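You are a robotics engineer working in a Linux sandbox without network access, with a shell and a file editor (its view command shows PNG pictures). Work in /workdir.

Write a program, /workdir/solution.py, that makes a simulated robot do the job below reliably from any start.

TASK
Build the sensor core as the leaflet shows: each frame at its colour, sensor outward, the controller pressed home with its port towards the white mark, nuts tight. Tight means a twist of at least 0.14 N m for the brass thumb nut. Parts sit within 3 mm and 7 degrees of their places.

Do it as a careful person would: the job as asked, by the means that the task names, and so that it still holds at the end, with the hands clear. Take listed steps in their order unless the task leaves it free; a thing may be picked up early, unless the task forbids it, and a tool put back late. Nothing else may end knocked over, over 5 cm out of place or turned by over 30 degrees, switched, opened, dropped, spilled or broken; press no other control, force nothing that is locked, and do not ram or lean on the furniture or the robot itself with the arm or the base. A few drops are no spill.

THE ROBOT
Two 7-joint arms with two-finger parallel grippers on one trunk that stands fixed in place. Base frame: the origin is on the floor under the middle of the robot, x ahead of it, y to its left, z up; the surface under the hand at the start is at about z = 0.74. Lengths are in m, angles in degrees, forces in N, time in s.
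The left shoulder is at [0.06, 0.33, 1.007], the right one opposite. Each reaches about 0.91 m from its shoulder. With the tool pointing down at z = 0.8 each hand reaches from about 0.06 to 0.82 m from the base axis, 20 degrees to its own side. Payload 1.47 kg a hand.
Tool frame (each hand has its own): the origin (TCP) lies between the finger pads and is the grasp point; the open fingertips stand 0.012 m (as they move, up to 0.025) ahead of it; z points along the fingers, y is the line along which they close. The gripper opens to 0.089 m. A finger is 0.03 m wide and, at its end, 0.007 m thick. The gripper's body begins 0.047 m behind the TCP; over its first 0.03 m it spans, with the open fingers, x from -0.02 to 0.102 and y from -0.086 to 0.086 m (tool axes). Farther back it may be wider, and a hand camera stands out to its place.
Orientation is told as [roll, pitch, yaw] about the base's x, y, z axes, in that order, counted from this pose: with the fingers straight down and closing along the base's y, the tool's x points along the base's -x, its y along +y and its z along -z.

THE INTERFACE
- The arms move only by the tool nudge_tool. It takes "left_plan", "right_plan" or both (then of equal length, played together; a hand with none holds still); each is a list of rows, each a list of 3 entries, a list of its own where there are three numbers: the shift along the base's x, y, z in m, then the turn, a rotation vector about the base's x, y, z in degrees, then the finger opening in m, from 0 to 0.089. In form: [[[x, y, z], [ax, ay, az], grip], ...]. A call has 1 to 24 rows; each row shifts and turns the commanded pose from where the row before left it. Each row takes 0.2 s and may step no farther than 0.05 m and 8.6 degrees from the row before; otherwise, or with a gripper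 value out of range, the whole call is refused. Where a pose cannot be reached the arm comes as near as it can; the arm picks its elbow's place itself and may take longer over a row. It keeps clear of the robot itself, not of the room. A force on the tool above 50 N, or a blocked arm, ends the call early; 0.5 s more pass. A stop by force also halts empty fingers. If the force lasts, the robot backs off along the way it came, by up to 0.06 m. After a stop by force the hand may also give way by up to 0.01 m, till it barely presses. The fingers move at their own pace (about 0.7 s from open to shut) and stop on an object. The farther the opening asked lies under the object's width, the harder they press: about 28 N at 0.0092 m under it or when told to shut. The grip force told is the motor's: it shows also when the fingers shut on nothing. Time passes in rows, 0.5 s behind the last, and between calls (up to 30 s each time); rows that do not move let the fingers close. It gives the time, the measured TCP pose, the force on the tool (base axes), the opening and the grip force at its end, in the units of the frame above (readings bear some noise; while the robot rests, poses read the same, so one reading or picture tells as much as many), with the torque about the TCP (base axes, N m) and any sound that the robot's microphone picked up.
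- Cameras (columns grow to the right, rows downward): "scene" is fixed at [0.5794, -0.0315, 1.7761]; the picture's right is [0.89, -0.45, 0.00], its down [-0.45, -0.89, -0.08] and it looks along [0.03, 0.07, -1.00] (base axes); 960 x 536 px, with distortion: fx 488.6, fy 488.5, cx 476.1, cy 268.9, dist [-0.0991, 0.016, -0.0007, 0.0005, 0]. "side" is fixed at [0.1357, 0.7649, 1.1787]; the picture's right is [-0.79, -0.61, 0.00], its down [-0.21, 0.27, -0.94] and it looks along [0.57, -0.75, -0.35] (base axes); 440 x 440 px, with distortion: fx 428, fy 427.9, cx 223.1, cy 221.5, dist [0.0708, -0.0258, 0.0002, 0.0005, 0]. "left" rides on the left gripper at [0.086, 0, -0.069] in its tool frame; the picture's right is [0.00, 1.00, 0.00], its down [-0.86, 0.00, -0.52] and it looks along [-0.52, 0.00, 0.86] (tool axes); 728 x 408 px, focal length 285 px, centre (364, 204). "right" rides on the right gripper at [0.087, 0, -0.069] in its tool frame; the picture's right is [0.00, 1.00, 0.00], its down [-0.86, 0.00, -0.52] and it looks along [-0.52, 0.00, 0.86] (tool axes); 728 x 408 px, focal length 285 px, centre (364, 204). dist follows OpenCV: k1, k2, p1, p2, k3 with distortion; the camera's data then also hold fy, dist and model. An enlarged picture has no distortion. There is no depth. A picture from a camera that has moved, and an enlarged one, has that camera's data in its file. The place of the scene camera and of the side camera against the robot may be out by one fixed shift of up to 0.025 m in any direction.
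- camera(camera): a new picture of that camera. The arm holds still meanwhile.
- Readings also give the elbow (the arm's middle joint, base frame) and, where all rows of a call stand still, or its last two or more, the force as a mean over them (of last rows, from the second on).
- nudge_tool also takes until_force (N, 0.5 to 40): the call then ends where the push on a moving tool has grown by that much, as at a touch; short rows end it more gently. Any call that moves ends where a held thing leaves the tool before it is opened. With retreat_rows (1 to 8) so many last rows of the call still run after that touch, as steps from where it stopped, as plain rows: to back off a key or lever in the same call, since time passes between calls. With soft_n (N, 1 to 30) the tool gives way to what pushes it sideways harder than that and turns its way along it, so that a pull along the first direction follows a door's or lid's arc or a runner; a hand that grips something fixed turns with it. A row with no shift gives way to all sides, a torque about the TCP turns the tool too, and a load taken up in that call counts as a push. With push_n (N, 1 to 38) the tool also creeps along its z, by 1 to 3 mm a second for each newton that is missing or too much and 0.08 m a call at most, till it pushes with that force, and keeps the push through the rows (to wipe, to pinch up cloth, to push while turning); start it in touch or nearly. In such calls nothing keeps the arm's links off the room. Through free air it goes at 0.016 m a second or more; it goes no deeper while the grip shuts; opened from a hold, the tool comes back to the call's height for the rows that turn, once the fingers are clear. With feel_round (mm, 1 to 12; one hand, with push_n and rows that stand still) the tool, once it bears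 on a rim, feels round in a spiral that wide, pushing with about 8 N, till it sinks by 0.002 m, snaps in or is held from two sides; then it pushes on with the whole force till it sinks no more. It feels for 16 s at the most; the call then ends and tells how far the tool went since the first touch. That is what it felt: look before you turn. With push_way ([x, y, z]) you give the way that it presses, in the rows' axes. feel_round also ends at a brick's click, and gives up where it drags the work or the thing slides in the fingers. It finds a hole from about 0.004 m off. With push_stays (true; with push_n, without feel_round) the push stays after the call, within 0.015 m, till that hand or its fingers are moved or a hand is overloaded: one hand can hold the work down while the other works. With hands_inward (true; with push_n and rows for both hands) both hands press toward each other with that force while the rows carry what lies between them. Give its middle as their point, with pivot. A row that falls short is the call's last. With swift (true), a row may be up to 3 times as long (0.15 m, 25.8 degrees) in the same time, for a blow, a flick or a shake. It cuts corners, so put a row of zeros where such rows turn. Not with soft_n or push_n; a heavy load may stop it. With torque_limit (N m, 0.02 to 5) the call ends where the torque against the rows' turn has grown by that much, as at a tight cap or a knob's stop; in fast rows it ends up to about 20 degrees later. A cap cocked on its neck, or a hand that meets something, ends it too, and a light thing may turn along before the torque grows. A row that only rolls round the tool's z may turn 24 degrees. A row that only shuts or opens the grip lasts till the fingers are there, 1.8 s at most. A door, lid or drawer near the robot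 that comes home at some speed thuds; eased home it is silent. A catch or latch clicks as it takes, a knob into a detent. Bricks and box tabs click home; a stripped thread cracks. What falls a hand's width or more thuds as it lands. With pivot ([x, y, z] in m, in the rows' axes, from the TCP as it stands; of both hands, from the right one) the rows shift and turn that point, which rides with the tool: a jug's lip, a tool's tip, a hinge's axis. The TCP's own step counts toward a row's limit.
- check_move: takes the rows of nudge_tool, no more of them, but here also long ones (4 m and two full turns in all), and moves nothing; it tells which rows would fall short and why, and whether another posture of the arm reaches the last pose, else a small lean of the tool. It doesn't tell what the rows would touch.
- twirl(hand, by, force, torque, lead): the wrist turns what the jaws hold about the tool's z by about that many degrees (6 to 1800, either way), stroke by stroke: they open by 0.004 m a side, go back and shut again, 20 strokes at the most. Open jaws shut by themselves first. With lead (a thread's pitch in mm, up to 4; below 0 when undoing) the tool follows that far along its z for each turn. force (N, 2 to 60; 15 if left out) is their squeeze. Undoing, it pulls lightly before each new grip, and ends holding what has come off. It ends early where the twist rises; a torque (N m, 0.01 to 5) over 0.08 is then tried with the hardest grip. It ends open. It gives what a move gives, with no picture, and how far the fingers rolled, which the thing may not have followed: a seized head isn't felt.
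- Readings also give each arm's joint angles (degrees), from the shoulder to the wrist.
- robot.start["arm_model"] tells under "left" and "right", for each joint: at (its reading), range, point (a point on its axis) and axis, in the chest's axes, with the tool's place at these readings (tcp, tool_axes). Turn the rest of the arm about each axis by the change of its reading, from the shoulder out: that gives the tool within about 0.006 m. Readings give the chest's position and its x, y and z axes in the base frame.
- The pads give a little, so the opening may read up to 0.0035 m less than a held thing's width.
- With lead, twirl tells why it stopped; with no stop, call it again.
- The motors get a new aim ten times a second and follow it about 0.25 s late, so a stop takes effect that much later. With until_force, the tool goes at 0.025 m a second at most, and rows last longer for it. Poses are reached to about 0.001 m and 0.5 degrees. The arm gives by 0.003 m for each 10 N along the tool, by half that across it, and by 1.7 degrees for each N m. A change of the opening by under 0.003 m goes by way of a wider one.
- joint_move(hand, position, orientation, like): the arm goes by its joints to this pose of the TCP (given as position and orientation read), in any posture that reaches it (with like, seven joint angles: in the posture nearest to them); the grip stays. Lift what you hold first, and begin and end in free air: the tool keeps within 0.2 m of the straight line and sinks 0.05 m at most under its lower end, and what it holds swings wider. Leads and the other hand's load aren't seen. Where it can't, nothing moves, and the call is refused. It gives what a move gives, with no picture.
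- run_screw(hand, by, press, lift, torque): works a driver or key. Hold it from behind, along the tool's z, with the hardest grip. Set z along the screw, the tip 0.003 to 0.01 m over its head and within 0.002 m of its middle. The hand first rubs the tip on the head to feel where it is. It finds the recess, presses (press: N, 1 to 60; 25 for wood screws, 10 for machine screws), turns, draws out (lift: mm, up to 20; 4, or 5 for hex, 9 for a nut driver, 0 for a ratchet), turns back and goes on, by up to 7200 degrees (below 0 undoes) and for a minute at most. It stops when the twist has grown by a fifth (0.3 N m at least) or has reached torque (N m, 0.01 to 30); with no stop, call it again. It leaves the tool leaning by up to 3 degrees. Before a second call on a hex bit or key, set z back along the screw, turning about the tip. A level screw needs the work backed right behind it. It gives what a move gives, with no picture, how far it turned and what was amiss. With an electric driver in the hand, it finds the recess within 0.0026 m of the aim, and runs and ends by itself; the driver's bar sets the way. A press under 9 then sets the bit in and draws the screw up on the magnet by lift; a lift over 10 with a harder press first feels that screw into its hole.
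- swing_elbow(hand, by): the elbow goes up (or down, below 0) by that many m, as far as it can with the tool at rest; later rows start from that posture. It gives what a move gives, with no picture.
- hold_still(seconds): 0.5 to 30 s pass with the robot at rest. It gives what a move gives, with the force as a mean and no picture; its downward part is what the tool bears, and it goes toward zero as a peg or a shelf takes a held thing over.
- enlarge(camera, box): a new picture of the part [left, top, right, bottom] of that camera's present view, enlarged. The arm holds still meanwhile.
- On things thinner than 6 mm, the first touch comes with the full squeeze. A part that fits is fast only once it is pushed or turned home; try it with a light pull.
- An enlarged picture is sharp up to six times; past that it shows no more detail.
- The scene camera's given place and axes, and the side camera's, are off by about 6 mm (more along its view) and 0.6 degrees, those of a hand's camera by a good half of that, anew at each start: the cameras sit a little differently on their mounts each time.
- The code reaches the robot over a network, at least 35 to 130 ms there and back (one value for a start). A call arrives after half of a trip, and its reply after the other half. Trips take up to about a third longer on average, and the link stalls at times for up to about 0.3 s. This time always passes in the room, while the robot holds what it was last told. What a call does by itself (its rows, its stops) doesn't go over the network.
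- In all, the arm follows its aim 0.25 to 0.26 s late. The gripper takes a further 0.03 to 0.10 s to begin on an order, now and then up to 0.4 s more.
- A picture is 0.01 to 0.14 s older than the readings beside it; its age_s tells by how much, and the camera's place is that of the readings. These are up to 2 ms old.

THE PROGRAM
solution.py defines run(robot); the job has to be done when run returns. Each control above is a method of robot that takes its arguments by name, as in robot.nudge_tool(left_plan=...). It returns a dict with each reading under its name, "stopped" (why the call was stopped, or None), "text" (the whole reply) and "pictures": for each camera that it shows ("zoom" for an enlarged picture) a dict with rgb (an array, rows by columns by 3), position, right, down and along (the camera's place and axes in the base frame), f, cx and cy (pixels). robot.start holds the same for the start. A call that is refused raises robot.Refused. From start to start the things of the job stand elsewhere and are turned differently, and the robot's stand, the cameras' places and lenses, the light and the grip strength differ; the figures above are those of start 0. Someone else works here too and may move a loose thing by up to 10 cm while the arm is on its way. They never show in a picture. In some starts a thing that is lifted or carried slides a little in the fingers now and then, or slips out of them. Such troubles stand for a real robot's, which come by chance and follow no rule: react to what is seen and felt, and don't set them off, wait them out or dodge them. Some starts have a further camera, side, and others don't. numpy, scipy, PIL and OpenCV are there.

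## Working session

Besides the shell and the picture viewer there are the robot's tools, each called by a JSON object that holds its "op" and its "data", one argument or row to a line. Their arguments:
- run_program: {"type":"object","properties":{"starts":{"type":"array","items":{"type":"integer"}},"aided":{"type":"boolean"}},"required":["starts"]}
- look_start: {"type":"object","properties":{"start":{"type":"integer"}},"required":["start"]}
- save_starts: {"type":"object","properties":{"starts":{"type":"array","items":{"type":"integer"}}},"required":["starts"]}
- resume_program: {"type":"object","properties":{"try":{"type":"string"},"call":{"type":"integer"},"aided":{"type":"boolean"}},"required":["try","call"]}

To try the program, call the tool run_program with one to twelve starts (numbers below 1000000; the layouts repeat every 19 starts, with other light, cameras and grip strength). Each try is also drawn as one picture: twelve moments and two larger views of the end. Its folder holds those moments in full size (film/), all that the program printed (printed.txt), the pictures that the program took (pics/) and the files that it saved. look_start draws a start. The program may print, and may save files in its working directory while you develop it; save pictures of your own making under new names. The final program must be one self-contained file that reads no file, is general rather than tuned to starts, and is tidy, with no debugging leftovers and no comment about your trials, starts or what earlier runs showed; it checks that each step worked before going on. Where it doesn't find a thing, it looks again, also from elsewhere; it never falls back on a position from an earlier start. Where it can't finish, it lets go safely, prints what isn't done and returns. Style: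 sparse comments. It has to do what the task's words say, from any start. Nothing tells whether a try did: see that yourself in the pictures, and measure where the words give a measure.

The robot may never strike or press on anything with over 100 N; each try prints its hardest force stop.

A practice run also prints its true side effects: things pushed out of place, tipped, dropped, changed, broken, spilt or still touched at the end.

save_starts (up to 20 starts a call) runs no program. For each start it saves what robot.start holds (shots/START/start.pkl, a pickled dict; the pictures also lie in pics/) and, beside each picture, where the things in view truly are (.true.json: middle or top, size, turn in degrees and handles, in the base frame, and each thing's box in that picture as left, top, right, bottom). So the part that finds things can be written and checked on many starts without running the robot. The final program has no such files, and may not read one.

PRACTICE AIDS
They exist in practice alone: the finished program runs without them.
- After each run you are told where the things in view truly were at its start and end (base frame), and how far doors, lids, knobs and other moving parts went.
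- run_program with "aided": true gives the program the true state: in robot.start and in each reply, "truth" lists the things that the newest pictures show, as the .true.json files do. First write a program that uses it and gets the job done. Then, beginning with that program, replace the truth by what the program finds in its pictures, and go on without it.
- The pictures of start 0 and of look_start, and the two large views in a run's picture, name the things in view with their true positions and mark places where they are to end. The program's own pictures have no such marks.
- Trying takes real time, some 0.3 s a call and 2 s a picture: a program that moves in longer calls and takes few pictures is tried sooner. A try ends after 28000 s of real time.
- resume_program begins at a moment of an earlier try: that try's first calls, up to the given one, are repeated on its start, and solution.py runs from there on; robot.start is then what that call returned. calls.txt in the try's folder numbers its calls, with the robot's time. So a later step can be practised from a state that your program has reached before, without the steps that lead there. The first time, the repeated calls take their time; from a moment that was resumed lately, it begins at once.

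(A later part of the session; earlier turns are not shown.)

```bash
cd /workdir && cat src/a_geom.py src/b_models.py
```

```text
"""Builds the sensor core: finds each part by its edges, picks it up and seats it."""
import math
import re
from dataclasses import dataclass
from functools import cached_property, lru_cache
from itertools import chain, permutations, product, takewhile

import cv2
import numpy as np
from scipy.spatial.transform import Rotation

MM = 1e-3
TABLE = 0.74
EX, EY, EZ = np.eye(3)
DOWN = np.diag([-1.0, 1.0, -1.0])


class Trouble(Exception):
    """A move did not work; it is worth another try."""


class Lost(Exception):
    """The job cannot go on."""


# ---------------------------------------------------------------- geometry

def rot(vector):
    return cv2.Rodrigues(np.radians(np.asarray(vector, float)))[0]


def rotvec(R):
    return Rotation.from_matrix(R).as_rotvec(degrees=True)


def rz(angle):
    return rot(EZ * angle)


def pose(R=None, p=(0, 0, 0)):
    T = np.eye(4)
    if R is not None:
        T[:3, :3] = R
    T[:3, 3] = p
    return T


def at(x=0.0, y=0.0, z=0.0, yaw=0.0):
    """A pose from millimetres and a heading."""
    return pose(rz(yaw), np.array([x, y, z]) * MM)


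def inv(T):
    return pose(T[:3, :3].T, -T[:3, :3].T @ T[:3, 3])


def apply(T, points):
    return np.asarray(points) @ T[:3, :3].T + T[:3, 3]


def shifted(T, shift):
    return pose(T[:3, :3], T[:3, 3] + shift)


def lifted(T, height):
    return shifted(T, EZ * height)


def turned(T, vector, about):
    R = rot(vector)
    return pose(R @ T[:3, :3], about + R @ (T[:3, 3] - about))


def unit(v):
    return v / np.maximum(np.linalg.norm(v, axis=-1, keepdims=True), 1e-12)


def norm(v):
    return math.sqrt(np.vdot(v, v))


def wrap(angle, period=360.0):
    return (angle + period / 2) % period - period / 2


def heading(v):
    return math.degrees(math.atan2(v[1], v[0]))


def towards(angle):
    return rz(angle)[:, 0]


def between(a, b):
    return math.degrees(math.acos(max(-1, min(1, a @ b / (norm(a) * norm(b))))))


def rect(x0, x1, y0, y1, radius=0.0):
    if not radius:
        return np.array([[x0, y0], [x1, y0], [x1, y1], [x0, y1]], float)
    centres = rect(x0 + radius, x1 - radius, y0 + radius, y1 - radius)
    return np.array([c + radius * towards(180 + 90 * k + a)[:2]
                     for k, c in enumerate(centres) for a in (0, 30, 60, 90)])


def circle(x, y, radius):
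    n = int(np.clip(radius * 3, 12, 48))
    return np.array([(x, y) + radius / np.cos(np.pi / n) * towards(360 * k / n)[:2] for k in range(n)])


def quarters(points):
    return [np.asarray(points, float) @ rz(90 * k)[:2, :2].T for k in range(4)]


def sides(polygon):
    return zip(polygon, np.roll(polygon, -1, 0))


class Shape:
    """The edges that show in a picture and the convex solids that hide or block, built in mm."""

    def __init__(self, step=2.0):
        self.step, self.rows, self.solids, self.marks = step, [], [], []

    def edge(self, a, b, face, other=None, smooth=False):
        a, b = np.array(a, float), np.array(b, float)
        count = max(1, int(norm(b - a) / self.step + 0.37))
        for k in range(count):
            point = (a + (b - a) * (k + 0.5) / count) * MM
            self.rows.append([*point, *unit(b - a), *face, *(face if other is None else other), smooth])

    def paint(self, polygon, z, face=EZ, closed=True):
        for a, b in list(sides(polygon))[:None if closed else -1]:
            self.edge([*a, z], [*b, z], face)

    def mark(self, colour, spots, z):
        self.marks += [(colour, np.array([x, y, z + 0.4]) * MM) for x, y in spots]

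    def walls(self, polygon, z0, z1, rims="oo", hole=False, closed=True):
        """Edges of an anticlockwise outline drawn out from z0 to z1.

        The lower and the upper rim each count always (a), only as the outline (o) or never (-).
        """
        along = unit(np.roll(polygon, -1, 0) - polygon)
        out = np.c_[along[:, 1], -along[:, 0], np.zeros(len(polygon))] * (-1 if hole else 1)
        for k, (a, b) in enumerate(list(sides(polygon))[:None if closed else -1]):
            for kind, z, face in zip(rims, (z0, z1), (-EZ, EZ)):
                if kind != "-":
                    self.edge([*a, z], [*b, z], face, out[k], kind == "o")
            if not hole and z1 - z0 > 4:
                self.edge([*a, z0], [*a, z1], out[k - 1], out[k], True)

    def rolled(self, x, y, radius, z, up):
        """Outlines of the four rounded edges round a box's top or bottom."""
        for k, (reach, half) in enumerate(((x, y), (y, x)) * 2):
            R = rz(90 * k)
            for a in range(0, 91, 15):
                point, first, second = (rot(-EY * up * b)[:, 0] for b in (a, max(a - 7.5, 0), min(a + 7.5, 90)))
                middle = [reach, 0, z] + radius * point
                self.edge(R @ (middle - EY * half), R @ (middle + EY * half), R @ first, R @ second, True)

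    def solid(self, polygon, z0, z1):
        polygon = polygon[::max(1, len(polygon) // 12)]
        along = unit(np.roll(polygon, -1, 0) - polygon)
        out = np.c_[along[:, 1], -along[:, 0], np.zeros(len(polygon))]
        limits = np.r_[(out[:, :2] * polygon).sum(1), z1, -z0]
        corners = np.array([[*p, z] for p in polygon for z in (z0, z1)])
        self.solids.append((np.vstack([out, EZ, -EZ]), limits * MM, corners * MM))

    def prism(self, polygon, z0, z1, rims="oo"):
        self.walls(polygon, z0, z1, rims)
        self.solid(polygon, z0, z1)

    def include(self, other, T):
        """Takes in another shape's edges and solids at that pose."""
        R, rows = T[:3, :3], other.table
        self.rows += np.c_[apply(T, rows[:, :3]), rows[:, 3:12] @ np.kron(np.eye(3), R.T), rows[:, 12]].tolist()
        self.solids += [(normals @ R.T, limits + normals @ R.T @ T[:3, 3], apply(T, corners))
                        for normals, limits, corners in other.solids]

    @cached_property
    def table(self):
        return np.array(self.rows)

    @cached_property
    def corners(self):
        return np.vstack([s[2] for s in self.solids])

    @cached_property
    def middle(self):
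        return (self.corners.min(0) + self.corners.max(0)) / 2

    @cached_property
    def radius(self):
        return np.linalg.norm(self.corners - self.middle, axis=1).max()

    @cached_property
    def skin(self):
        """Points over the solids' surfaces."""
        points = []
        for _, _, corners in self.solids:
            low, high = corners[::2], corners[1::2]
            ring = np.vstack([np.linspace(a, b, int(norm(b - a) / 0.004) + 1, endpoint=False)
                              for a, b in sides(low)])
            height = high[0, 2] - low[0, 2]
            points += [ring + EZ * h for h in np.linspace(0, height, int(height / 0.005) + 2)]
            core = (ring[::2] + ring.mean(0)) / 2
            points += [core, core + EZ * height]
        return np.vstack(points)

    def hides(self, points, eye, margin):
        hidden = np.zeros(len(points), bool)
        if not (np.linalg.norm(np.cross(unit(points - eye), self.middle - eye), axis=1) < self.radius + margin).any():
            return hidden
        for normals, limits, _ in self.solids:
            room = limits + margin - points @ normals.T
            rate = (eye - points) @ normals.T
            t = room / np.where(np.abs(rate) < 1e-9, 1e-9, rate)
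            enter = np.where(rate <= -1e-9, t, 0).max(1)
            leave = np.where(rate > -1e-9, t, 1).min(1)
            hidden |= np.maximum(enter, 0) < leave
        return hidden

    def gap(self, points):
        """About how far the nearest of the points is from the solids."""
        return min((points @ normals.T - limits).max(1).min() for normals, limits, _ in self.solids)

    def seen(self, T, eye, hiders=(), most=700):
        """Edge points in sight from the eye, with their directions, in the base frame."""
        rows = self.table
        local = apply(inv(T), eye)
        ray = unit(local - rows[:, :3])
        first, second = (ray * rows[:, 6:9]).sum(1) > 0.02, (ray * rows[:, 9:12]).sum(1) > 0.02
        keep = np.where(rows[:, 12] > 0, first ^ second, first | second)
        rows = rows[keep & (np.abs((ray * rows[:, 3:6]).sum(1)) < 0.96)]
        if len(rows) > most:
            rows = rows[np.linspace(0, len(rows) - 1, most).astype(int)]
        rows = rows[~self.hides(rows[:, :3], local, -0.25 * MM)]
        points, along = apply(T, rows[:, :3]), rows[:, 3:6] @ T[:3, :3].T
        for shape, where in hiders:
            back = inv(where)
            free = ~shape.hides(apply(back, points), apply(back, eye), 0.3 * MM)
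            points, along = points[free], along[free]
        return points, along


# ---------------------------------------------------------------- the parts, in mm

FLOOR, PLATE, ROD, ROD_TIP, SUPPORT, POST = 7.7, 8.5, 47.0, 106.0, 40.3, 84.0
SLOTS = (-66, -22, 22, 66)
SIDES = {"yellow": 0, "green": 90, "blue": 180, "red": 270}


def base_shape():
    s = Shape(2.5)
    s.solid(rect(-62, 62, -62, 62), 0, PLATE - 0.2)
    for strip in quarters([[59.9, 29.9], [51.3, 29.9], [51.3, -29.9], [59.9, -29.9]]):
        s.paint(strip, PLATE, closed=False)
    for colour, spots in zip(SIDES, quarters([[56.5, -22], [56.5, 0], [56.5, 22]])):
        s.mark(colour, spots, PLATE)
    for x, y in quarters([ROD, ROD]):
        s.prism(circle(x, y, 2.8), PLATE, 93, "--")
        s.prism(circle(x, y, 3.0), 94, ROD_TIP - 2, "--")
    s.walls(rect(-32.2, 32.2, -33.7, -4.3), PLATE, PLATE + 3.3, hole=True)
    s.walls(np.array([[-35, -19], [-35, -36], [35, -36], [35, -19]]), PLATE, PLATE + 3.3, closed=False)
    s.walls(circle(0, 19.5, 18.25), PLATE, PLATE + 3.3, hole=True)
    s.walls(circle(0, 19.5, 20.3), PLATE, PLATE + 3.3)
    for x, y in ((38.5, 11), (-38.5, 0)):
        s.prism(rect(x - 3.4, x + 3.4, -17.9, 17.9), PLATE, SUPPORT, "-a")
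        s.prism(circle(x, y, 1.9), SUPPORT, 46, "--")
    for bracket in quarters([[40.1, 60.4], [40.1, 56.6], [56.6, 56.6], [56.6, 40.1], [60.4, 40.1]]):
        s.walls(bracket, PLATE, PLATE + 3.9, closed=False)
    return s


def battery_shape():
    s = Shape()
    s.prism(rect(-31.2, 31.2, -13.7, 13.7, 3.2), 2.7, 13.6, "--")
    s.solid(rect(-28.5, 28.5, -11, 11), 0, 16.3)
    s.rolled(28.5, 11, 2.7, 13.6, 1)
    s.rolled(28.5, 11, 2.7, 2.7, -1)
    s.paint(rect(7.5, 26.6, -10.7, 10.7), 16.3)
    s.mark("orange", [*rect(-24, -12, -7, 7), *rect(-6, 2, -7, 7)], 16.3)
    s.mark("orange", [*rect(-20, 20, -12.6, 12.6), (-30, 0)], 15.5)
    s.mark("not orange", rect(12, 22, -6, 6), 16.3)
    s.mark("not orange", [*rect(-18, 18, -23, 23), (-41, 0), (41, 0)], 8)
    return s


def motor_shape():
    s = Shape(1.5)
    s.prism(circle(0, 0, 17.4), 0, 18)
    s.solid(rect(-12.5, 12.5, -12.5, 12.5), 22.6, 24.2)
    for i in (-1, 1):
        s.prism(rect(*sorted((i * 7.3, i * 13.1)), -5.05, 5.05), 24.2, 27.6, "-a")
        s.paint(circle(0, i * 9.6, 3.2), 24.7)
        s.mark("not dark", [(i * 10.2, -2), (i * 10.2, 2)], 27.6)
        for j in (-1, 1):
            ear = [(i * 11.9, j * 11.5) + 4.7 * towards(heading((i, j)) + a)[:2] for a in range(-90, 91, 20)]
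            s.paint(np.array(ear), 24.2, closed=False)
            s.solid(circle(i * 11.9, j * 11.5, 4.6), 22.6, 24.2)
    s.mark("dark", [*rect(-8, 8, -10, 10), *rect(-3, 3, -3, 3)], 24.2)
    s.mark("dark", quarters([15, 0]), 18)
    s.mark("not dark", quarters([26, 0]) + quarters([20, 20]), 12)
    return s


def deck_shape():
    s = Shape()
    s.prism(rect(-43, 43, -22, 22, 2), 0, 1.6, "-a")
    s.paint(circle(38.6, 11, 2.35), 1.6)
    s.paint(circle(-38.6, 0, 2.35), 1.6)
    s.paint(np.array([[42.3, 5.6], [28.3, 5.6], [28.3, -20.4], [42.3, -20.4]]), 1.6, closed=False)
    s.prism(rect(-20, 20, 11, 14.5), 1.6, 10.1)
    s.prism(rect(-20, 20, -14.5, -11), 1.6, 10.1)
    s.mark("green", [*rect(-37, -28, -15, 15), (-33, 8), (-33, -8), (0, 0), (31, 17), (-12, 19), (12, -19)], 1.6)
    s.mark("not green", rect(32, 38, -15, 0), 1.6)
    s.mark("not green", [*rect(-25, 25, -30, 30), (-51, 0), (51, 0)], 1.6)
    return s


def controller_shape():
    s = Shape(1.5)
    s.prism(rect(-25.9, 25.9, -14.55, 14.55, 2), 8, 9.6)
    s.prism(rect(-18.5, -1.15, -7.85, 7.85), 9.6, 12.7, "-a")
    s.prism(rect(20.4, 26.4, -3.9, 3.9), 9.6, 12.2, "-a")
    for i in (-1, 1):
        s.solid(rect(-19, 19, i * 12.7 - 1.2, i * 12.7 + 1.2), 0, 8)
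        for j in (-1, 1):
            s.paint(circle(i * 23.2, j * 11.85, 1.4), 9.6)
    s.mark("dark", [*rect(3, 10, -8, 8), *rect(-22.5, 15, -5, 5), (6, 0), (12, 0)], 9.6)
    s.mark("not dark", rect(-14, -6, -4, 4), 12.7)
    s.mark("not dark", [*rect(-15, 15, -23, 23), (-34, 0), (34, 0)], 5)
    return s


def post_shape():
    s = Shape(1.2)
    s.solid(rect(-8.9, 8.9, -8.9, 8.9), 0, POST)
    for z, face in ((POST, EZ), (0, -EZ)):
        s.paint(circle(0, 0, 3.3), z, face)
        for notch in quarters([[8.9, -1.5], [4.9, -1.5], [4.9, 1.5], [8.9, 1.5]]):
            s.paint(notch, z, face, closed=False)
        for k, i in product(range(4), (-1, 1)):
            R = rz(90 * k)
            s.edge(R @ [8.9, i * 1.8, z], R @ [8.9, i * 8.1, z], face, R @ EX)
    s.step = 3.5
    s.walls(rect(-8.9, 8.9, -8.9, 8.9, 0.8), 0, POST, "--")
    for z in (8, 30, 54, 76):
        s.mark("dark", quarters([9.4, 0]), z)
    s.mark("not dark", quarters([21, 0]), -2)
    s.mark("not dark", quarters([21, 0]), POST + 2)
    return s


def frame_shape(colour):
    """Lies in the xy plane, its top towards y and its sensor towards z."""
    s = Shape(2.5)
    s.walls(np.vstack(quarters([[41.5, -26.5], [41.5, 26.5]])), -1, 1, "aa")
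    corner = [[41.5, 26.5], [26.5, 41.5], [25.5, 33.2], [33.2, 25.5]]
    for block in [*quarters(rect(33.2, 41.5, -26.5, 26.5)), *quarters(corner), rect(-14.9, 14.9, -11.9, 11.9)]:
        s.solid(block, -1, 1)
    for z, face in ((1, EZ), (-1, -EZ)):
        for line in ([[33.2, -22], [33.2, 22]], [[19.65, 16], [27.65, 24]], [[16, 19.65], [24, 27.65]]):
            for copy in quarters(line):
                s.paint(copy, z, face, closed=False)
        for i in (-1, 1):
            s.edge([i * 14.9, -10, z], [i * 14.9, 10, z], face)
            s.edge([-9, i * 11.9, z], [9, i * 11.9, z], face)
        s.mark(colour, np.vstack(quarters([[37.3, -18], [37.3, 18]])), z * 1.4 - 0.4)
    s.mark(colour, rect(-7, 7, -4, 4), -1.8)
    s.mark("not " + colour, rect(-7, 7, -4, 4), 2.7)
    s.step = 1.5
    s.prism(rect(-12.7, 12.7, -8.7, 8.7, 2.5), 1, 2.7, "-a")
    return s


def top_shape():
    s = Shape(2.5)
    for line in ([[51.5, -34], [51.5, 34]], [[42.7, -32], [42.7, 32]], [[56.9, 39], [56.9, 54.9]],
                 [[54.9, 56.9], [39, 56.9]], [[22.7, 19], [37.7, 34]], [[19, 22.7], [34, 37.7]]):
        for copy in quarters(line):
            s.paint(copy, 3, closed=False)
    for x, y in quarters([ROD, ROD]):
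        s.paint(circle(x, y, 3.55), 3)
    for block in quarters(rect(42.7, 51.5, -37, 37)) + quarters(rect(37, 56.9, 37, 56.9)):
        s.solid(block, 0, 3)
    s.prism(circle(0, 0, 21.8), 3, 5.8)
    s.prism(circle(0, 0, 11), 5.8, 29.1, "-o")
    s.mark("dark", quarters([17, 0]) + quarters([12, 12]), 5.8)
    s.mark("dark", quarters([5, 5]), 29.1)
    s.mark("not dark", quarters([33, 0]) + quarters([24, 24]), 3)
    return s


def nut_shape():
    s = Shape(1.5)
    s.prism(circle(0, 0, 11), 3.3, 12.2)
    s.prism(circle(0, 0, 7), 0, 2.7, "a-")
    s.paint(circle(0, 0, 3.65), 12.8)
    s.paint(circle(0, 0, 3.65), 0, -EZ)
    s.mark("brass", quarters([8, 0]) + quarters([5, 5]), 12.8)
    s.mark("brass", quarters([9, 0]) + quarters([6.5, 6.5]), 2.4)
    s.mark("not brass", quarters([18, 0]) + quarters([13, 13]), 7)
    return s


def stand_shape():
    s = Shape(4)
    s.prism(rect(-52, 52, -96, 96), 0, 8, "oa")
    for y in (-72, -24, 24, 72):
        s.prism(circle(-24, y, 2.4), 8, 14, "--")
        s.mark("dark", [(24, y)], 30)
        s.mark("dark", [(24, y)], 80)
    s.mark("beige", [(x, y) for x in (-45, -2, 45) for y in (-89, -48, 0, 48, 89)], 8)
    s.mark("not beige", [*rect(-64, 64, -60, 60), *rect(-30, 30, -108, 108)], 4)
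    return s


def rack_shape():
    s = Shape(4)
    s.prism(rect(-50, 50, -88, 88), 0, 22, "aa")
    s.mark("beige", [(x, y) for x in (-43, 43) for y in (-82, -44, 0, 44, 82)], 22)
    s.mark("not beige", [*rect(-66, 66, -60, 60), *rect(-30, 30, -105, 105)], 10)
    for y in SLOTS:
        s.paint(rect(-42.3, 42.3, y - 1.3, y + 1.3), 22)
        s.mark("vivid", [(-15, y - 1), (15, y - 1)], 83)
    return s


@lru_cache
def hand_shape(gap):
    """The gripper in its tool frame, open by a whole number of millimetres."""
    s, inner, tip = Shape(), gap / 2, fingertip(gap * MM) / MM
    for i in (-1, 1):
        for half, thick, back, front in ((15, 6.5, 10, 0), (15, 12.5, 41, 10), (9, 21, 65, 36)):
            s.solid(rect(-half, half, *sorted((i * inner, i * (inner + thick)))), tip - back, tip - front)
    s.solid(rect(-8, 8, -54 - 0.4 * gap, 54 + 0.4 * gap), -77, -37)
    s.solid(rect(-21, 21, -46, 46), -77, -47)
    s.solid(rect(-40, 40, -50, 50, 20), -200, -77)
    s.solid(rect(20, 106, -16, 16), -115, -66)
    return s


def fingertip(gap):
    """How far the fingertips stand ahead of the TCP."""
    return np.interp(gap / MM, (30, 45, 60, 75, 89), (25, 23.5, 21, 17, 12)) * MM
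```

```bash
cd /workdir && cat src/c_vision.py; cat fake.py dev.py t19.py st.py
```

```text
# ---------------------------------------------------------------- seeing

# hue, its spread, and the depths of colour at which it begins to count and counts in full
HUES = {"red": (28, 22, 0.2, 0.45), "orange": (49, 18, 0.12, 0.3), "yellow": (75, 18, 0.22, 0.45),
        "brass": (81, 23, 0.16, 0.33), "beige": (69, 40, 0.035, 0.075), "green": (160, 47, 0.12, 0.3),
        "blue": (-113, 45, 0.1, 0.3)}


def sample(image, u):
    u = np.ascontiguousarray(u - 0.5, np.float32)
    return cv2.remap(image, u.reshape(-1, u.shape[-2], 2), None, cv2.INTER_LINEAR,
                     borderMode=cv2.BORDER_REPLICATE).reshape(*u.shape[:-1], -1)


def tones(rgb):
    """Lightness and two colour opponents on a log scale, so that shade leaves the colours be."""
    r, g, b = np.moveaxis(np.log(rgb.astype(np.float32) + 16), -1, 0)
    return np.stack([(r + g + b) / 3, r - g, (r + g) / 2 - b], -1)


def ramp(x, low, high):
    return np.clip((x - low) / (high - low), 0, 1)


def likeness(colour, tone, grey):
    """From 0 to 1: how well the tones go by that name, where the table has that grey."""
    light, a, b = np.moveaxis(tone - grey, -1, 0)
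    depth = np.hypot(a, b)
    if colour == "dark":
        return ramp(-light, 0.5, 0.95) * ramp(-depth, -0.8, -0.55)
    if colour == "vivid":
        return ramp(depth, 0.14, 0.3)
    hue, width, low, high = HUES[colour]
    like = ramp(depth, low, high) * np.exp(-(wrap(np.degrees(np.arctan2(b, a)) - hue) / width) ** 4)
    if colour == "beige":
        return like * ramp(-depth, -0.4, -0.25)
    if colour == "brass":
        glare = ramp(tone[..., 0] + tone[..., 2] / 3, 5.5, 5.56) * ramp(light, 0.05, 0.15)
        return np.maximum(like, 0.85 * glare)
    return like


def slopes(image, blur):
    image = cv2.GaussianBlur(image, (0, 0), blur)
    return [cv2.Sobel(image, cv2.CV_32F, *order, scale=1 / 8) for order in ((1, 0), (0, 1))]


class View:
    """A picture with its camera's pose; hiders are the shapes known to stand in the way."""

    def __init__(self, picture, camera, hiders=()):
        self.rgb, self.f = picture["rgb"], picture["f"]
        self.centre = np.array([picture["cx"], picture["cy"]])
        self.size = np.array(self.rgb.shape[1::-1])
        self.camera, self.hiders, self.levels = camera, list(hiders), {}

    @property
    def eye(self):
        return self.camera[:3, 3]

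    @cached_property
    def tones(self):
        return tones(self.rgb)

    @cached_property
    def slopes(self):
        return slopes(self.tones, 0.9)

    def project(self, points):
        local = (points - self.eye) @ self.camera[:3, :3]
        return self.centre + self.f * local[..., :2] / np.maximum(local[..., 2:], 1e-3)

    def inside(self, u, border=4):
        return ((u > border) & (u < self.size - border)).all(-1)

    @cached_property
    def grey(self):
        line = np.linspace(0, 1, 40)
        u = self.project(np.array([[0.3 + 0.5 * a, b - 0.5, TABLE] for a in line for b in line]))
        if self.inside(u).sum() < 200:
            u = np.array(list(product(line, line))) * self.size
        tone = sample(self.tones, u[self.inside(u)][None])[0]
        return np.median(tone[tone[:, 0] >= np.percentile(tone[:, 0], 25)], 0)

    def colours(self, shape, T, hiders=()):
        """For each of the shape's colour marks in sight: whether it should show, and how well it does."""
        points = apply(T, np.array([p for _, p in shape.marks]))
        u = self.project(points)
        seen = self.inside(u)
        for other, where in [(shape, T), *self.hiders, *hiders]:
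            seen &= ~other.hides(apply(inv(where), points), apply(inv(where), self.eye), 0)
        tone = sample(self.tones, u[None] + np.array([[-0.7, -0.7], [0.7, 0.7]])[:, None]).mean(0)
        return [(" " not in name, likeness(name.split()[-1], t, self.grey))
                for (name, _), t, ok in zip(shape.marks, tone, seen) if ok]

    def outline(self, shape, T, hiders=(), most=700):
        """Visible edge points, their pixels and normals, and the pixels' motion per metre."""
        points, along = shape.seen(T, self.eye, [*self.hiders, *hiders], most)
        u = self.project(points)
        keep = self.inside(u)
        points, along, u = points[keep], along[keep], u[keep]
        motion = np.stack([self.project(points + e * 1e-5) - u for e in np.eye(3)], -1) * 1e5
        tangent = unit(np.einsum("nij,nj->ni", motion, along))
        return points, u, np.c_[-tangent[:, 1], tangent[:, 0]], motion

    def match(self, shape, T, reach, hiders=()):
        """For each edge point: its place, its normal, the offset to the picture's edge and a weight."""
        points, u, normal, motion = self.outline(shape, T, hiders)
        if len(points) < 3:
            return np.zeros((0, 3)), np.zeros((0, 3)), np.zeros(0), np.zeros(0)
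        pull = np.einsum("ni,nij->nj", normal, motion)
        scale = np.linalg.norm(pull, axis=1)
        span = max(reach * np.median(scale), 1.5)
        steps = np.arange(-np.ceil(span) - 1, np.ceil(span) + 1.1, 0.5)
        tangent = np.c_[normal[:, 1], -normal[:, 0]]
        spots = (u[:, None, None] + steps[:, None] * normal[:, None, None]
                 + np.array([-1.5, 0, 1.5])[:, None, None] * tangent[:, None, None])
        across = sum(sample(g, spots).mean(1) * normal[:, k, None, None] for k, g in enumerate(self.slopes))
        aside = sum(sample(g, spots[:, 1]) * tangent[:, k, None, None] for k, g in enumerate(self.slopes))
        strength = np.linalg.norm(across, axis=-1)
        left, here, right = strength[:, :-2], strength[:, 1:-1], strength[:, 2:]
        peak = (here >= left) & (here > right) & (here > 1.7 * np.linalg.norm(aside, axis=-1)[:, 1:-1])
        merit = peak * np.sqrt(here) * np.exp(-(steps[1:-1] / span) ** 2)
        pick = np.arange(len(u)), merit.argmax(1)
        bend = np.minimum(left[pick] - 2 * here[pick] + right[pick], -1e-9)
        offset = steps[1:-1][pick[1]] + 0.25 * np.clip((left[pick] - right[pick]) / bend, -1, 1)
        weight = peak[pick] * here[pick] ** 2 / (here[pick] ** 2 + 0.025 ** 2)
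        return points, pull / scale[:, None], offset / scale, weight

    def grain(self, shrink):
        """Edge directions as doubled angles, in a picture made smaller."""
        shrink = 1.25 ** max(0, round(np.log(shrink) / np.log(1.25)))
        if shrink not in self.levels:
            small = cv2.resize(self.tones, None, fx=1 / shrink, fy=1 / shrink, interpolation=cv2.INTER_AREA)
            gx, gy = slopes(small, 0.7)
            xx, xy, yy = (gx * gx).sum(-1), (gx * gy).sum(-1), (gy * gy).sum(-1)
            field = np.stack([xx - yy, 2 * xy], -1) / (xx + yy + 0.04 ** 2)[..., None]
            self.levels[shrink] = cv2.GaussianBlur(field, (0, 0), 0.6)
        return self.levels[shrink], shrink


def sweep(shape, poses, views, shifts, step, hiders=(), keep=4):
    """The best few of all the poses under all the shifts, with their scores."""
    scores = np.zeros((len(poses), len(shifts)))
    for k, T in enumerate(poses):
        count = 0
        for view in views:
            points, u, normal, motion = view.outline(shape, T, hiders, 220)
            if len(points) < 3:
                continue
            field, shrink = view.grain(0.8 * step * view.f / norm(apply(T, shape.middle) - view.eye))
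            spots = (u + (shifts @ motion.reshape(-1, 3).T).reshape(len(shifts), -1, 2)) / shrink
            doubled = np.c_[normal[:, 0] ** 2 - normal[:, 1] ** 2, 2 * normal[:, 0] * normal[:, 1]]
            scores[k] += sample(field, spots).reshape(len(shifts), -1) @ doubled.ravel()
            count += len(points)
        scores[k] /= count + 10
    found = []
    for index in np.argsort(-scores, axis=None)[:60 * keep]:
        k, j = divmod(index, len(shifts))
        T = shifted(poses[k], shifts[j])
        if all(np.abs(apply(T, shape.corners) - apply(other, shape.corners)).max() > 3 * step for _, other in found):
            found.append((scores[k, j], T))
            if len(found) == keep:
                break
    return found


def tint(shape, T, views, hiders=()):
    """Near 1 where the colours are as they should be, near 0 where they are not."""
    marks = np.array([m for view in views for m in view.colours(shape, T, hiders)], float).reshape(-1, 2)
    wanted, like = marks.T
    return (wanted @ like) / (wanted.sum() + 0.3) - ((1 - wanted) @ like) / ((1 - wanted).sum() + 1)


def spots(shape, rest, headings, view, centre, span, keep, step=0.003):
    """The poses within span of the centre at which the picture's colours suit the shape best."""
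    border = int((shape.radius + 0.03) / step)
    nx, ny = (np.asarray(span) / step * np.ones(2)).astype(int)
    x, y = np.meshgrid(*(c + np.arange(-n - border, n + border + 1) * step for c, n in zip(centre, (nx, ny))),
                       indexing="ij")
    blurred = cv2.GaussianBlur(view.tones, (0, 0), 0.3 * step * view.f / (view.eye[2] - TABLE))

    @lru_cache
    def plan_view(colour, level):
        u = view.project(np.stack([x, y, np.full_like(x, TABLE + level * step)], -1))
        return (likeness(colour, sample(blurred, u), view.grey) * view.inside(u)).astype(np.float32)

    marks = [(name, apply(rest, p)) for name, p in shape.marks
             if not shape.hides(p[None], apply(inv(rest), 10 * EZ), 0)[0] or " " not in name]
    wanted = np.array([" " not in name for name, _ in marks])
    weights = np.where(wanted, 1 / wanted.sum(), -1 / max(1, (~wanted).sum()))
    scores = np.zeros((len(headings), 2 * nx + 1, 2 * ny + 1), np.float32)
    for score, angle in zip(scores, headings):
        R = rz(angle)
        for (name, point), weight in zip(marks, weights):
            i, j, level = np.round(R @ point / step).astype(int) + (border, border, 0)
            score += weight * plan_view(name.split()[-1], level)[i:i + 2 * nx + 1, j:j + 2 * ny + 1]
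    best, found = scores.max(0), []
    while len(found) < keep and best.max() > 0.15:
        i, j = np.unravel_index(best.argmax(), best.shape)
        place = x[i + border, j + border], y[i + border, j + border], TABLE
        found.append((best[i, j], pose(rz(headings[scores[:, i, j].argmax()]), place) @ rest))
        best[max(0, i - 5):i + 6, max(0, j - 5):j + 6] = 0
    return found


def stitched(pictures, camera):
    """One view out of several enlargements from the same place."""
    f = np.median([p["f"] for p in pictures])
    boxes = [(np.array([[0, 0], p["rgb"].shape[1::-1]]) - (p["cx"], p["cy"])) * f / p["f"] for p in pictures]
    low = np.min(boxes, (0, 1))
    size = tuple((np.max(boxes, (0, 1)) - low).astype(int))
    whole = np.zeros((*size[::-1], 3), np.uint8) + np.median(pictures[0]["rgb"], (0, 1)).astype(np.uint8)
    for p, box in sorted(zip(pictures, boxes), key=lambda pair: pair[0]["f"]):
        scale = f / p["f"]
        warp = np.c_[np.eye(2) * scale, box[0] - low + (scale - 1) / 2]
        cv2.warpAffine(p["rgb"], warp, size, whole, borderMode=cv2.BORDER_TRANSPARENT)
    return View({"rgb": whole, "f": f, "cx": -low[0], "cy": -low[1]}, camera)


def grid(span, step, first=EX, second=EY):
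    line = np.arange(-round(span / step), round(span / step) + 1) * step
    return np.array([a * first + b * second for a in line for b in line if np.hypot(a, b) <= span * 1.1])


def robust_solve(J, offset, weight, reach, stiffness, drift):
    """One weighted least-squares step, held back by a prior from which the estimate is `drift` away."""
    x = np.zeros(J.shape[1])
    for _ in range(5):
        w = weight / (1 + ((offset - J @ x) / max(0.35 * reach, 0.12 * MM)) ** 2) / (0.5 * MM) ** 2
        x = np.linalg.solve((J.T * w) @ J + np.diag(stiffness), (J.T * w) @ offset - stiffness * drift)
    return x


def twist_rows(points, normals, about, axes):
    return np.c_[normals @ axes, np.radians(np.cross(points - about, normals)) @ axes]


def twisted(T, x, about, axes):
    return shifted(turned(T, axes @ x[3:], about), axes @ x[:3])


def agreement(shape, T, views, hiders=()):
    """The share of the shape's visible edges that the pictures show where they should be."""
    hits = count = 0
    for view in views:
        _, _, offset, weight = view.match(shape, T, 0.5 * MM, hiders)
        pixel = norm(apply(T, shape.middle) - view.eye) / view.f
        hits += (weight * np.exp(-(offset / max(0.4 * MM, 1.3 * pixel)) ** 2)).sum()
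        count += len(weight)
    return hits / (count + 5)


def fit(shape, T, views, play, axes=np.eye(3), about=None, hiders=(), reaches=(1.6, 1.0, 0.6, 0.4)):
    """Pulls a pose onto the pictures' edges; play is its spread in mm and degrees along the axes."""
    about = apply(T, shape.middle) if about is None else about
    stiffness = 1 / (np.array(play, float) * [MM, MM, MM, 1, 1, 1]) ** 2
    x, now = np.zeros(6), T
    for reach in np.array(reaches) * MM:
        points, normals, offset, weight = map(np.concatenate, zip(*(v.match(shape, now, reach, hiders) for v in views)))
        J = twist_rows(points, normals, about + axes @ x[:3], axes)
        x = x + robust_solve(J, offset, weight, reach, stiffness, x)
        now = twisted(T, x, about, axes)
    return agreement(shape, now, views, hiders), now


def sighting(shape, T, view):
    """Matches for a level thing that one picture shows up to 25 mm from where it was expected."""
    middle = apply(T, shape.middle)
    poses = [turned(T, EZ * angle, middle) for angle in (-3, 0, 3)]
    found = sweep(shape, poses, [view], grid(0.025, 0.002), 0.002, keep=3)
    _, there = max((fit(shape, P, [view], (5, 5, 5, 1, 1, 5)) for _, P in found), key=lambda f: f[0])
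    points = np.repeat(apply(T, shape.corners), 2, 0)
    normals = unit(np.cross(points - view.eye, np.tile(view.camera[:3, :2].T, (len(shape.corners), 1))))
    offset = ((apply(there @ inv(T), points) - points) * normals).sum(1)
    return points, normals, offset, np.ones(len(offset))


def calibrate(shape, T, views):
    """Finds the hand camera's offset on its mount from several views of one level thing."""
    stiffness = 1 / np.array([0.02, 0.02, 2e-5, 0.003, 0.003, 10, 0.005, 0.005, 0.005, 0.6, 0.6, 0.6]) ** 2
    given, about = [v.camera for v in views], apply(T, shape.middle)
    x, now = np.zeros(12), T
    for reach in np.array([6, 2.5, 1.5, 1.0, 0.6, 0.4, 0.4]) * MM:
        rows = []
        for view in views:
            points, normals, offset, weight = sighting(shape, T, view) if now is T else view.match(shape, now, reach)
            rows.append(np.c_[twist_rows(points, normals, about, np.eye(3)),
                              -twist_rows(points, normals, view.eye, view.camera[:3, :3]), offset, weight])
        rows = np.vstack(rows)
        x = x + robust_solve(rows[:, :12], rows[:, 12], rows[:, 13], reach, stiffness, x)
        now, mount = twisted(T, x[:6], about, np.eye(3)), pose(rot(x[9:]), x[6:9])
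        for view, camera in zip(views, given):
            view.camera = camera @ mount
    return mount, now
import sys,dev
from dev import *
from dev import _f
G=dev.__dict__
LOG=[]
G['note']=lambda *w: LOG.append(' '.join(map(_f,w)))
G['keep']=lambda *a,**k: None
K={k.name:k for k in [BASE,BATTERY,MOTOR,DECK,CONTROLLER,POSTS,TOP,NUT,STAND,RACK,*FRAMES.values()]}
class Fake:
    class Refused(Exception): pass
    def __init__(s,n):
        s.start=pickle.load(open(f'shots/{n}/start.pkl','rb'));s.t=0;s.calls=0;s.minroom=1;s.j7=0;s.sag=0;s.swings=0;s.near=9
    def put(s,a,T,q):
        r=a.readings;r[a.name+'_position']=T[:3,3];r[a.name+'_orientation']=Rotation.from_matrix(T[:3,:3]@DOWN).as_euler('xyz',degrees=True);r[a.name+'_joint angles']=q
        r[a.name+'_ft_force']=[0,0,0]
    def check(s,a,q):
        if a.side<0 and s.swings>6: s.minroom=min(s.minroom,a.elbow_room(q))
        s.j7=max(s.j7,abs(q[6]))
    def joint_move(s,hand,position,orientation,like):
        a=s.b.arms[hand=='right'];q0=a.read('joint angles');q=np.array(like);s.calls+=1;s.swings+=1
        T=pose(Rotation.from_euler('xyz',orientation,degrees=True).as_matrix()@DOWN,position)
        s.t+=.8+max(np.abs(q-q0).max()/50,norm(T[:3,3]-a.T[:3,3])/.25)
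        o=s.b.other(a)
        for x in np.linspace(q0,q,12):
            s.check(a,x);P=a.linkage.forward(x)[0];s.sag=max(s.sag,s.b.above_all(a,P)[2,3]-P[2,3])
            s.near=min(s.near,np.linalg.norm(footprint(P)[:,None]-footprint(o.T),axis=-1).min())
        s.put(a,T,q);return dict(stopped=None)
    def nudge_tool(s,left_plan=None,right_plan=None,until_force=None):
        a=s.b.arms[left_plan is None];T=a.aim;q=a.read('joint angles');s.calls+=1;s.t+=.6
        for sh,tu,g in left_plan or right_plan:
            T=pose(rot(tu)@T[:3,:3],T[:3,3]+sh);s.t+=max(.2,norm(sh)/.025 if until_force else 0)
            for _ in range(3):
                P,pts,ax=a.linkage.forward(q);e=np.r_[T[:3,3]-P[:3,3],np.radians(rotvec(T[:3,:3]@P[:3,:3].T))]
                J=np.c_[np.cross(ax,P[:3,3]-pts),ax].T;q=q+np.degrees(J.T@np.linalg.solve(J@J.T+1e-5*np.eye(6),e))
            s.check(a,q)
        a.readings[a.name+'_finger_gap']=g if g>0 else s.width
        s.put(a,T,q);return dict(stopped=None)
    def twirl(s,**k): s.t+=160;return dict(stopped='torque asked for')
Arm.view=lambda s,p=None:(setattr(s.robot,'t',s.robot.t+.7),View(s.lens,np.eye(4)))[1]
G['fit']=lambda shape,T,*a,**k:(.9,T)
G['refined']=lambda kind,T,*a,**k:Thing(kind,T,.8)
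G['search']=lambda *a,**k:[]
G['sweep']=lambda shape,poses,*a,**k:[(1,poses[len(poses)//2])]
G['tint']=lambda *a,**k:.8
G['agreement']=lambda *a,**k:.8
G['calibrate']=lambda shape,T,v:(np.eye(4),T)
G['judged']=lambda kind,T,*a,**k:Thing(kind,T,.8)
class B(Builder):
    def survey(s):
        for a in s.arms: s.park(a)
        s.things=[Thing(K[n],T,.8,True) for n,T in s.world];s.core=s.loose(BASE)[0];s.core.seated=True
    def sort_frames(s):
        m=np.mean([t.middle for t in s.things if t.kind in FRAMES.values()],0)
        for w in ((45,60),(110,90,300)): s.look(s.nearest(m),m,w,.34,36)
    def pick(s,thing,grasp):
        s.robot.width=grasp.pinch.width*MM;super().pick(thing,grasp)
        T=grasp.arm.T;s.picks.append(f"{thing.kind.name[:3]}:{grasp.arm.name[0]}"+(f"{grasp.cost:.0f}" if grasp.cost else ''))
    def lower(s,arm,goal):
        t=arm.load;super().lower(arm,goal);s.picks[-1]+='*'
        rest=min(t.kind.stable,key=lambda r:t.kind.tipped(t.T,r));up=t.T[:3,:3]@rest[2,:3];s.picks[-1]+=f"({lean_of(goal):.0f},{t.kind.tipped(t.T,rest):.0f})"
        if t.kind is NUT and abs(rest[2,2])<.1: up=unit(EZ-t.T[:3,2]*t.T[2,2])
        t.T=turned(t.T,unit(np.cross(up,EZ))*between(up,EZ),t.middle);t.T=lifted(t.T,TABLE-t.corners[:,2].min())
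    def insert(s,arm,step,seat):
        arm.move(s.home(step,seat)@inv(arm.held),step=.005);s.robot.t+=12
        if step.kind is NUT: return s.tighten(arm,step)
        s.release(arm)
    def press(s,arm,home): s.robot.t+=20
def simulate(n,world=None,steps=None):
    r=Fake(n);b=B(r);r.b=b;b.world=world or W[n];b.picks=[];LOG.clear();t0=time.time()
    try:
        b.prepare()
        for st in steps or STEPS:
            if st.kind is NUT and not b.loose(NUT): break
            b.persist(b.attempt,st,tries=5)
        b.finish()
    except Lost as e: print('LOST',e,st.kind.name if 'st' in dir() else '')
    print(n,f"t={r.t:.0f} calls={r.calls} swings={r.swings} room={r.minroom*1e3:.0f} j7={r.j7:.0f} sag={r.sag*1e3:.0f} near={r.near:.2f} cpu={time.time()-t0:.0f}",' '.join(b.picks),flush=True)
    return b
W=pickle.load(open('worlds.pkl','rb'))
for n in (1,6,8,9,14,15): W[n]=W[n][:-1]
if __name__=='__main__':
    for n in map(int,sys.argv[1:]): simulate(n)
import glob,pickle,inspect,time
for f in sorted(glob.glob('/workdir/src/[a-y]_*.py')): exec(compile(open(f).read(),f,'exec'))
exec(open('/workdir/dbg.py').read())
def note(*w): print(*map(_f,w))
def snap(*a): pass
np.set_printoptions(suppress=True,linewidth=170,precision=3)
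def given(pic,off=0):
    u,_,vt=np.linalg.svd(np.array([pic['right'],pic['down'],pic['along']]).T)
    return pose(u@vt,np.array(pic['position'])-off)
def draw(view,items,crop=True,scale=1,hiders=(),size=None):
    im=(255*(view.rgb[...,::-1]/255.)**.7).astype(np.uint8);us=[]
    for sh,T in items:
        _,u,n,_=view.outline(sh,T,hiders);us.append(u)
    U=np.vstack(us) if us else np.zeros((0,2))
    x0=y0=0
    if crop and len(U):
        x0,y0=np.maximum(U.min(0)-25,0).astype(int);x1,y1=(U.max(0)+25).astype(int);im=im[y0:y1,x0:x1]
    if size: scale=min(size[0]/im.shape[1],size[1]/im.shape[0])
    im=cv2.resize(im,None,fx=scale,fy=scale,interpolation=cv2.INTER_CUBIC)
    for p in U: cv2.circle(im,tuple((((p-[x0,y0])*scale-.5)*16).astype(int)),16,(255,0,255),-1,cv2.LINE_AA,4)
    return im
def tile(ims,out,cols):
    h=max(i.shape[0] for i in ims);w=max(i.shape[1] for i in ims)
    M=np.zeros((((len(ims)+cols-1)//cols)*h,cols*w,3),np.uint8)
    for k,i in enumerate(ims): M[(k//cols)*h:(k//cols)*h+i.shape[0],(k%cols)*w:(k%cols)*w+i.shape[1]]=i
    cv2.imwrite(out,M)
def show(T): return f"{np.round(T[:3,3]*1e3,2)} yaw {heading(T[:3,0]):.2f} z {np.round(T[:3,2],3)}"
def dims(builder,sets,free,reaches=(1.2,.8,.5,.4,.3),**fixed):
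    """sets: list of [T,views,play]; fits named dimensions"""
    par={k:v.default for k,v in inspect.signature(builder).parameters.items()};par.update(fixed);p0=dict(par)
    for reach in np.array(reaches)*MM:
        sh=builder(**par);D=[(builder(**{**par,k:par[k]+1e-4}).table[:,:3]-sh.table[:,:3])/1e-4 for k in free]
        rows=[];ns=len(sets)
        for i,(T,views,play) in enumerate(sets):
            for v in views:
                P,N,o,w=v.match(sh,T,reach);loc=apply(inv(T),P)
                ix=((loc[:,None]-sh.table[None,:,:3])**2).sum(-1).argmin(1)
                J=np.zeros((len(P),6*ns));J[:,6*i:6*i+6]=twist_rows(P,N,T[:3,3],np.eye(3))
                rows.append(np.c_[J,np.array([((d[ix]@T[:3,:3].T)*N).sum(1) for d in D]).T,o,w])
        rows=np.vstack(rows)
        st=np.r_[np.concatenate([1/(np.array(s[2],float)*[MM,MM,MM,1,1,1])**2 for s in sets]),np.ones(len(free))*.25]
        x=robust_solve(rows[:,:-2],rows[:,-2],rows[:,-1],reach,st,np.r_[np.zeros(6*ns),[par[k]-p0[k] for k in free]])
        for i,s in enumerate(sets): s[0]=twisted(s[0],x[6*i:6*i+6],s[0][:3,3],np.eye(3))
        for k,d in zip(free,x[6*ns:]): par[k]+=d
    print(builder.__name__,{k:round(float(par[k]),2) for k in free})
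    return builder(**par),par
def V(d): return View(d,d['camera'].copy())
def multi(pairs,views,reaches=(5,3,2,1.2,.8,.5)):
    """mount calibration from several level things"""
    n=len(pairs);st=1/np.array([0.02,0.02,0.002,0.5,0.5,10]*n+[.005]*3+[.6]*3)**2
    g=[v.camera for v in views];x=np.zeros(6*n+6);now=[T for _,T in pairs]
    for reach in np.array(reaches)*MM:
        rows=[]
        for i,(sh,T) in enumerate(pairs):
            for v in views:
                P,N,o,w=v.match(sh,now[i],reach,[(pairs[j][0],now[j]) for j in range(n) if j!=i])
                J=np.zeros((len(P),6*n));J[:,6*i:6*i+6]=twist_rows(P,N,T[:3,3],np.eye(3))
                rows.append(np.c_[J,-twist_rows(P,N,v.eye,v.camera[:3,:3]),o,w])
        rows=np.vstack(rows);x=x+robust_solve(rows[:,:-2],rows[:,-2],rows[:,-1],reach,st,x)
        now=[twisted(T,x[6*i:6*i+6],T[:3,3],np.eye(3)) for i,(_,T) in enumerate(pairs)];m=pose(rot(x[-3:]),x[-6:-3])
        for v,c in zip(views,g): v.camera=c@m
    return m,now
from truth import truth
def scene_view(s):
    p=pickle.load(open(f'/workdir/shots/{s}/start.pkl','rb'))['pictures']['scene']
    K=np.array([[p['f'],0,p['cx']-.5],[0,p.get('fy',p['f']),p['cy']-.5],[0,0,1]])
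    K2=np.array([[2*p['f'],0,2*p['cx']-.5],[0,2*p['f'],2*p['cy']-.5],[0,0,1]]);h,w=p['rgb'].shape[:2]
    m=cv2.initUndistortRectifyMap(K,np.array(p.get('dist',[0]*5),float),None,K2,(2*w,2*h),cv2.CV_32FC1)
    return View(dict(rgb=cv2.remap(p['rgb'],*m,cv2.INTER_CUBIC),f=2*p['f'],cx=2*p['cx'],cy=2*p['cy']),given(p))
def true_pose(t):
    c=np.array(t['centre'])*1e3;n=t['name']
    if 'sensor' in n: return n.split()[0],at(*c,t['yaw'])@pose(rot(EX*90))
    k={'core base':'base','black corner post':'post','orange battery pack':'battery','drive motor':'motor','green deck board':'deck','top frame':'top','brass thumb nut':'nut'}[n]
    return k,at(c[0],c[1],t['foot_top_z'][0]*1e3,t['yaw'])
def load(path):
    """views, things, world of a snap"""
    d=pickle.load(open(path,'rb'));views=[]
    for v in d['views']:
        hid=[]
        for solids,T in v['hiders']:
            s=Shape();s.solids=solids;hid.append((s,T))
        views.append(View(dict(rgb=cv2.imdecode(v['jpg'],1),f=v['f'],cx=v['cx'],cy=v['cy']),v['camera'],hid))
    K={k.name:k for k in [BASE,BATTERY,MOTOR,DECK,CONTROLLER,POSTS,TOP,NUT,STAND,RACK,*FRAMES.values()]}
    return views,[Thing(K[n],T) for n,T in d['things']],[Thing(K[n],T,0.6,m,s) for n,T,s,m in d['world']]
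import json
def pic(path):
    d=json.load(open(path.replace('.png','.json')));d['rgb']=cv2.imread(path)[...,::-1].copy()
    return View(d,given(d))
def anchor(view,shape,T,hiders=()):
    """corrects a view's camera so that the shape is at T"""
    _,P,_,_=None,None,None,None
    mid=apply(T,shape.middle)
    f=sweep(shape,[turned(T,EZ*a,mid) for a in(-2,0,2)],[view],grid(.03,.0015),.0015,hiders,keep=3)
    s,P=max((fit(shape,P,[view],(9,9,9,2,2,2),hiders=hiders,reaches=(2.5,1.6,1,.6,.4,.3)) for _,P in f),key=lambda f:f[0])
    view.camera=T@inv(P)@view.camera
    return s
def ortho(view,T,x0,x1,y0,y1,z,ppm=12):
    x,y=np.meshgrid(np.arange(x0,x1,1/ppm),np.arange(y1,y0,-1/ppm))
    u=view.project(apply(T,np.stack([x,y,np.full_like(x,z)],-1)*MM))
    im=cv2.remap(view.rgb,(u-.5).astype(np.float32),None,cv2.INTER_CUBIC)
    im=(255*(im[...,::-1]/255.)**.55).astype(np.uint8)
    for a in range(int(np.ceil(x0/5))*5,int(x1),5):
        c=int((a-x0)*ppm);cv2.line(im,(c,0),(c,8),(0,255,255));cv2.putText(im,str(a),(c-8,20),0,.35,(0,255,255))
    for a in range(int(np.ceil(y0/5))*5,int(y1),5):
        c=int((y1-a)*ppm);cv2.line(im,(0,c),(8,c),(0,255,255));cv2.putText(im,str(a),(10,c+4),0,.35,(0,255,255))
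    return im
from dev import *
from dev import _f
import sys,multiprocessing as mp
RESTS=[resting(NUT.shape,*r) for r in (UPRIGHT,FLIPPED,RAISED,((180,0,0),8))]
def job(f):
    views,things,world=load(f)
    if not things or things[0].kind is not NUT or things[0].middle[2]>0.78: return
    t=things[0];hid=[w.body for w in world if 0.02<norm(w.middle-t.middle)<0.1+w.kind.shape.radius]
    out=[]
    for r in RESTS:
        g=refined(NUT,pose(None,(*t.middle[:2],TABLE))@r,views,0.006,[0],hid,(5,5,.01,.002,.002,5))
        h=judged(NUT,g.T,views,hid,FREE)
        out.append(f"{g.score:.2f}/{h.score:.2f}({(h.T-g.T)[2,3]*1e3:+.1f})")
    return f[9:-10]+' '+_f(t.T)+' '+' '.join(out)
fs=sorted(glob.glob('runs/018_start*/k*_close.pkl'))
with mp.Pool(8) as p:
    for r in p.map(job,fs):
        if r: print(r)
import sys,re,glob,collections
run=sys.argv[1]
R=collections.defaultdict(list)
for d in sorted(glob.glob(f'runs/{run}_start*'),key=lambda d:int(d.split('start')[1])):
    s=d.split('start')[1];step=None;last=None;conf=False
    for l in open(d+'/log.txt'):
        if '==== step' in l: step=l.split('step ')[1].strip();step='frame' if 'frame' in step and 'top' not in step else step;last=None
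        m=re.search(r'(slide|nut|plug) (-?[\d.]+) \[.*\] \[.*\] \[\S+ \S+ (\S+)\]',l)
        if m: last=(float(m[2]),m[3])
        if ' confirm ' in l: conf=l.split()[3]
        m=re.search(r' off \[(\S+) (\S+) (\S+)\] (\S+) (\S+)',l)
        if m and conf: R[step].append((s,last,conf,[float(x) for x in m.groups()]));conf=False
import numpy as np
for k,v in R.items():
    o=np.array([x[3] for x in v]);print(k,'n',len(v),'off mean',o.mean(0).round(2),'sd',o.std(0).round(2),'max',np.abs(o).max(0).round(1),'score min',min(x[2] for x in v))
    print('    ',' '.join(f"{x[0]}:{x[1][0] if x[1] else None}/{x[3][2]:.1f}" for x in v))
```

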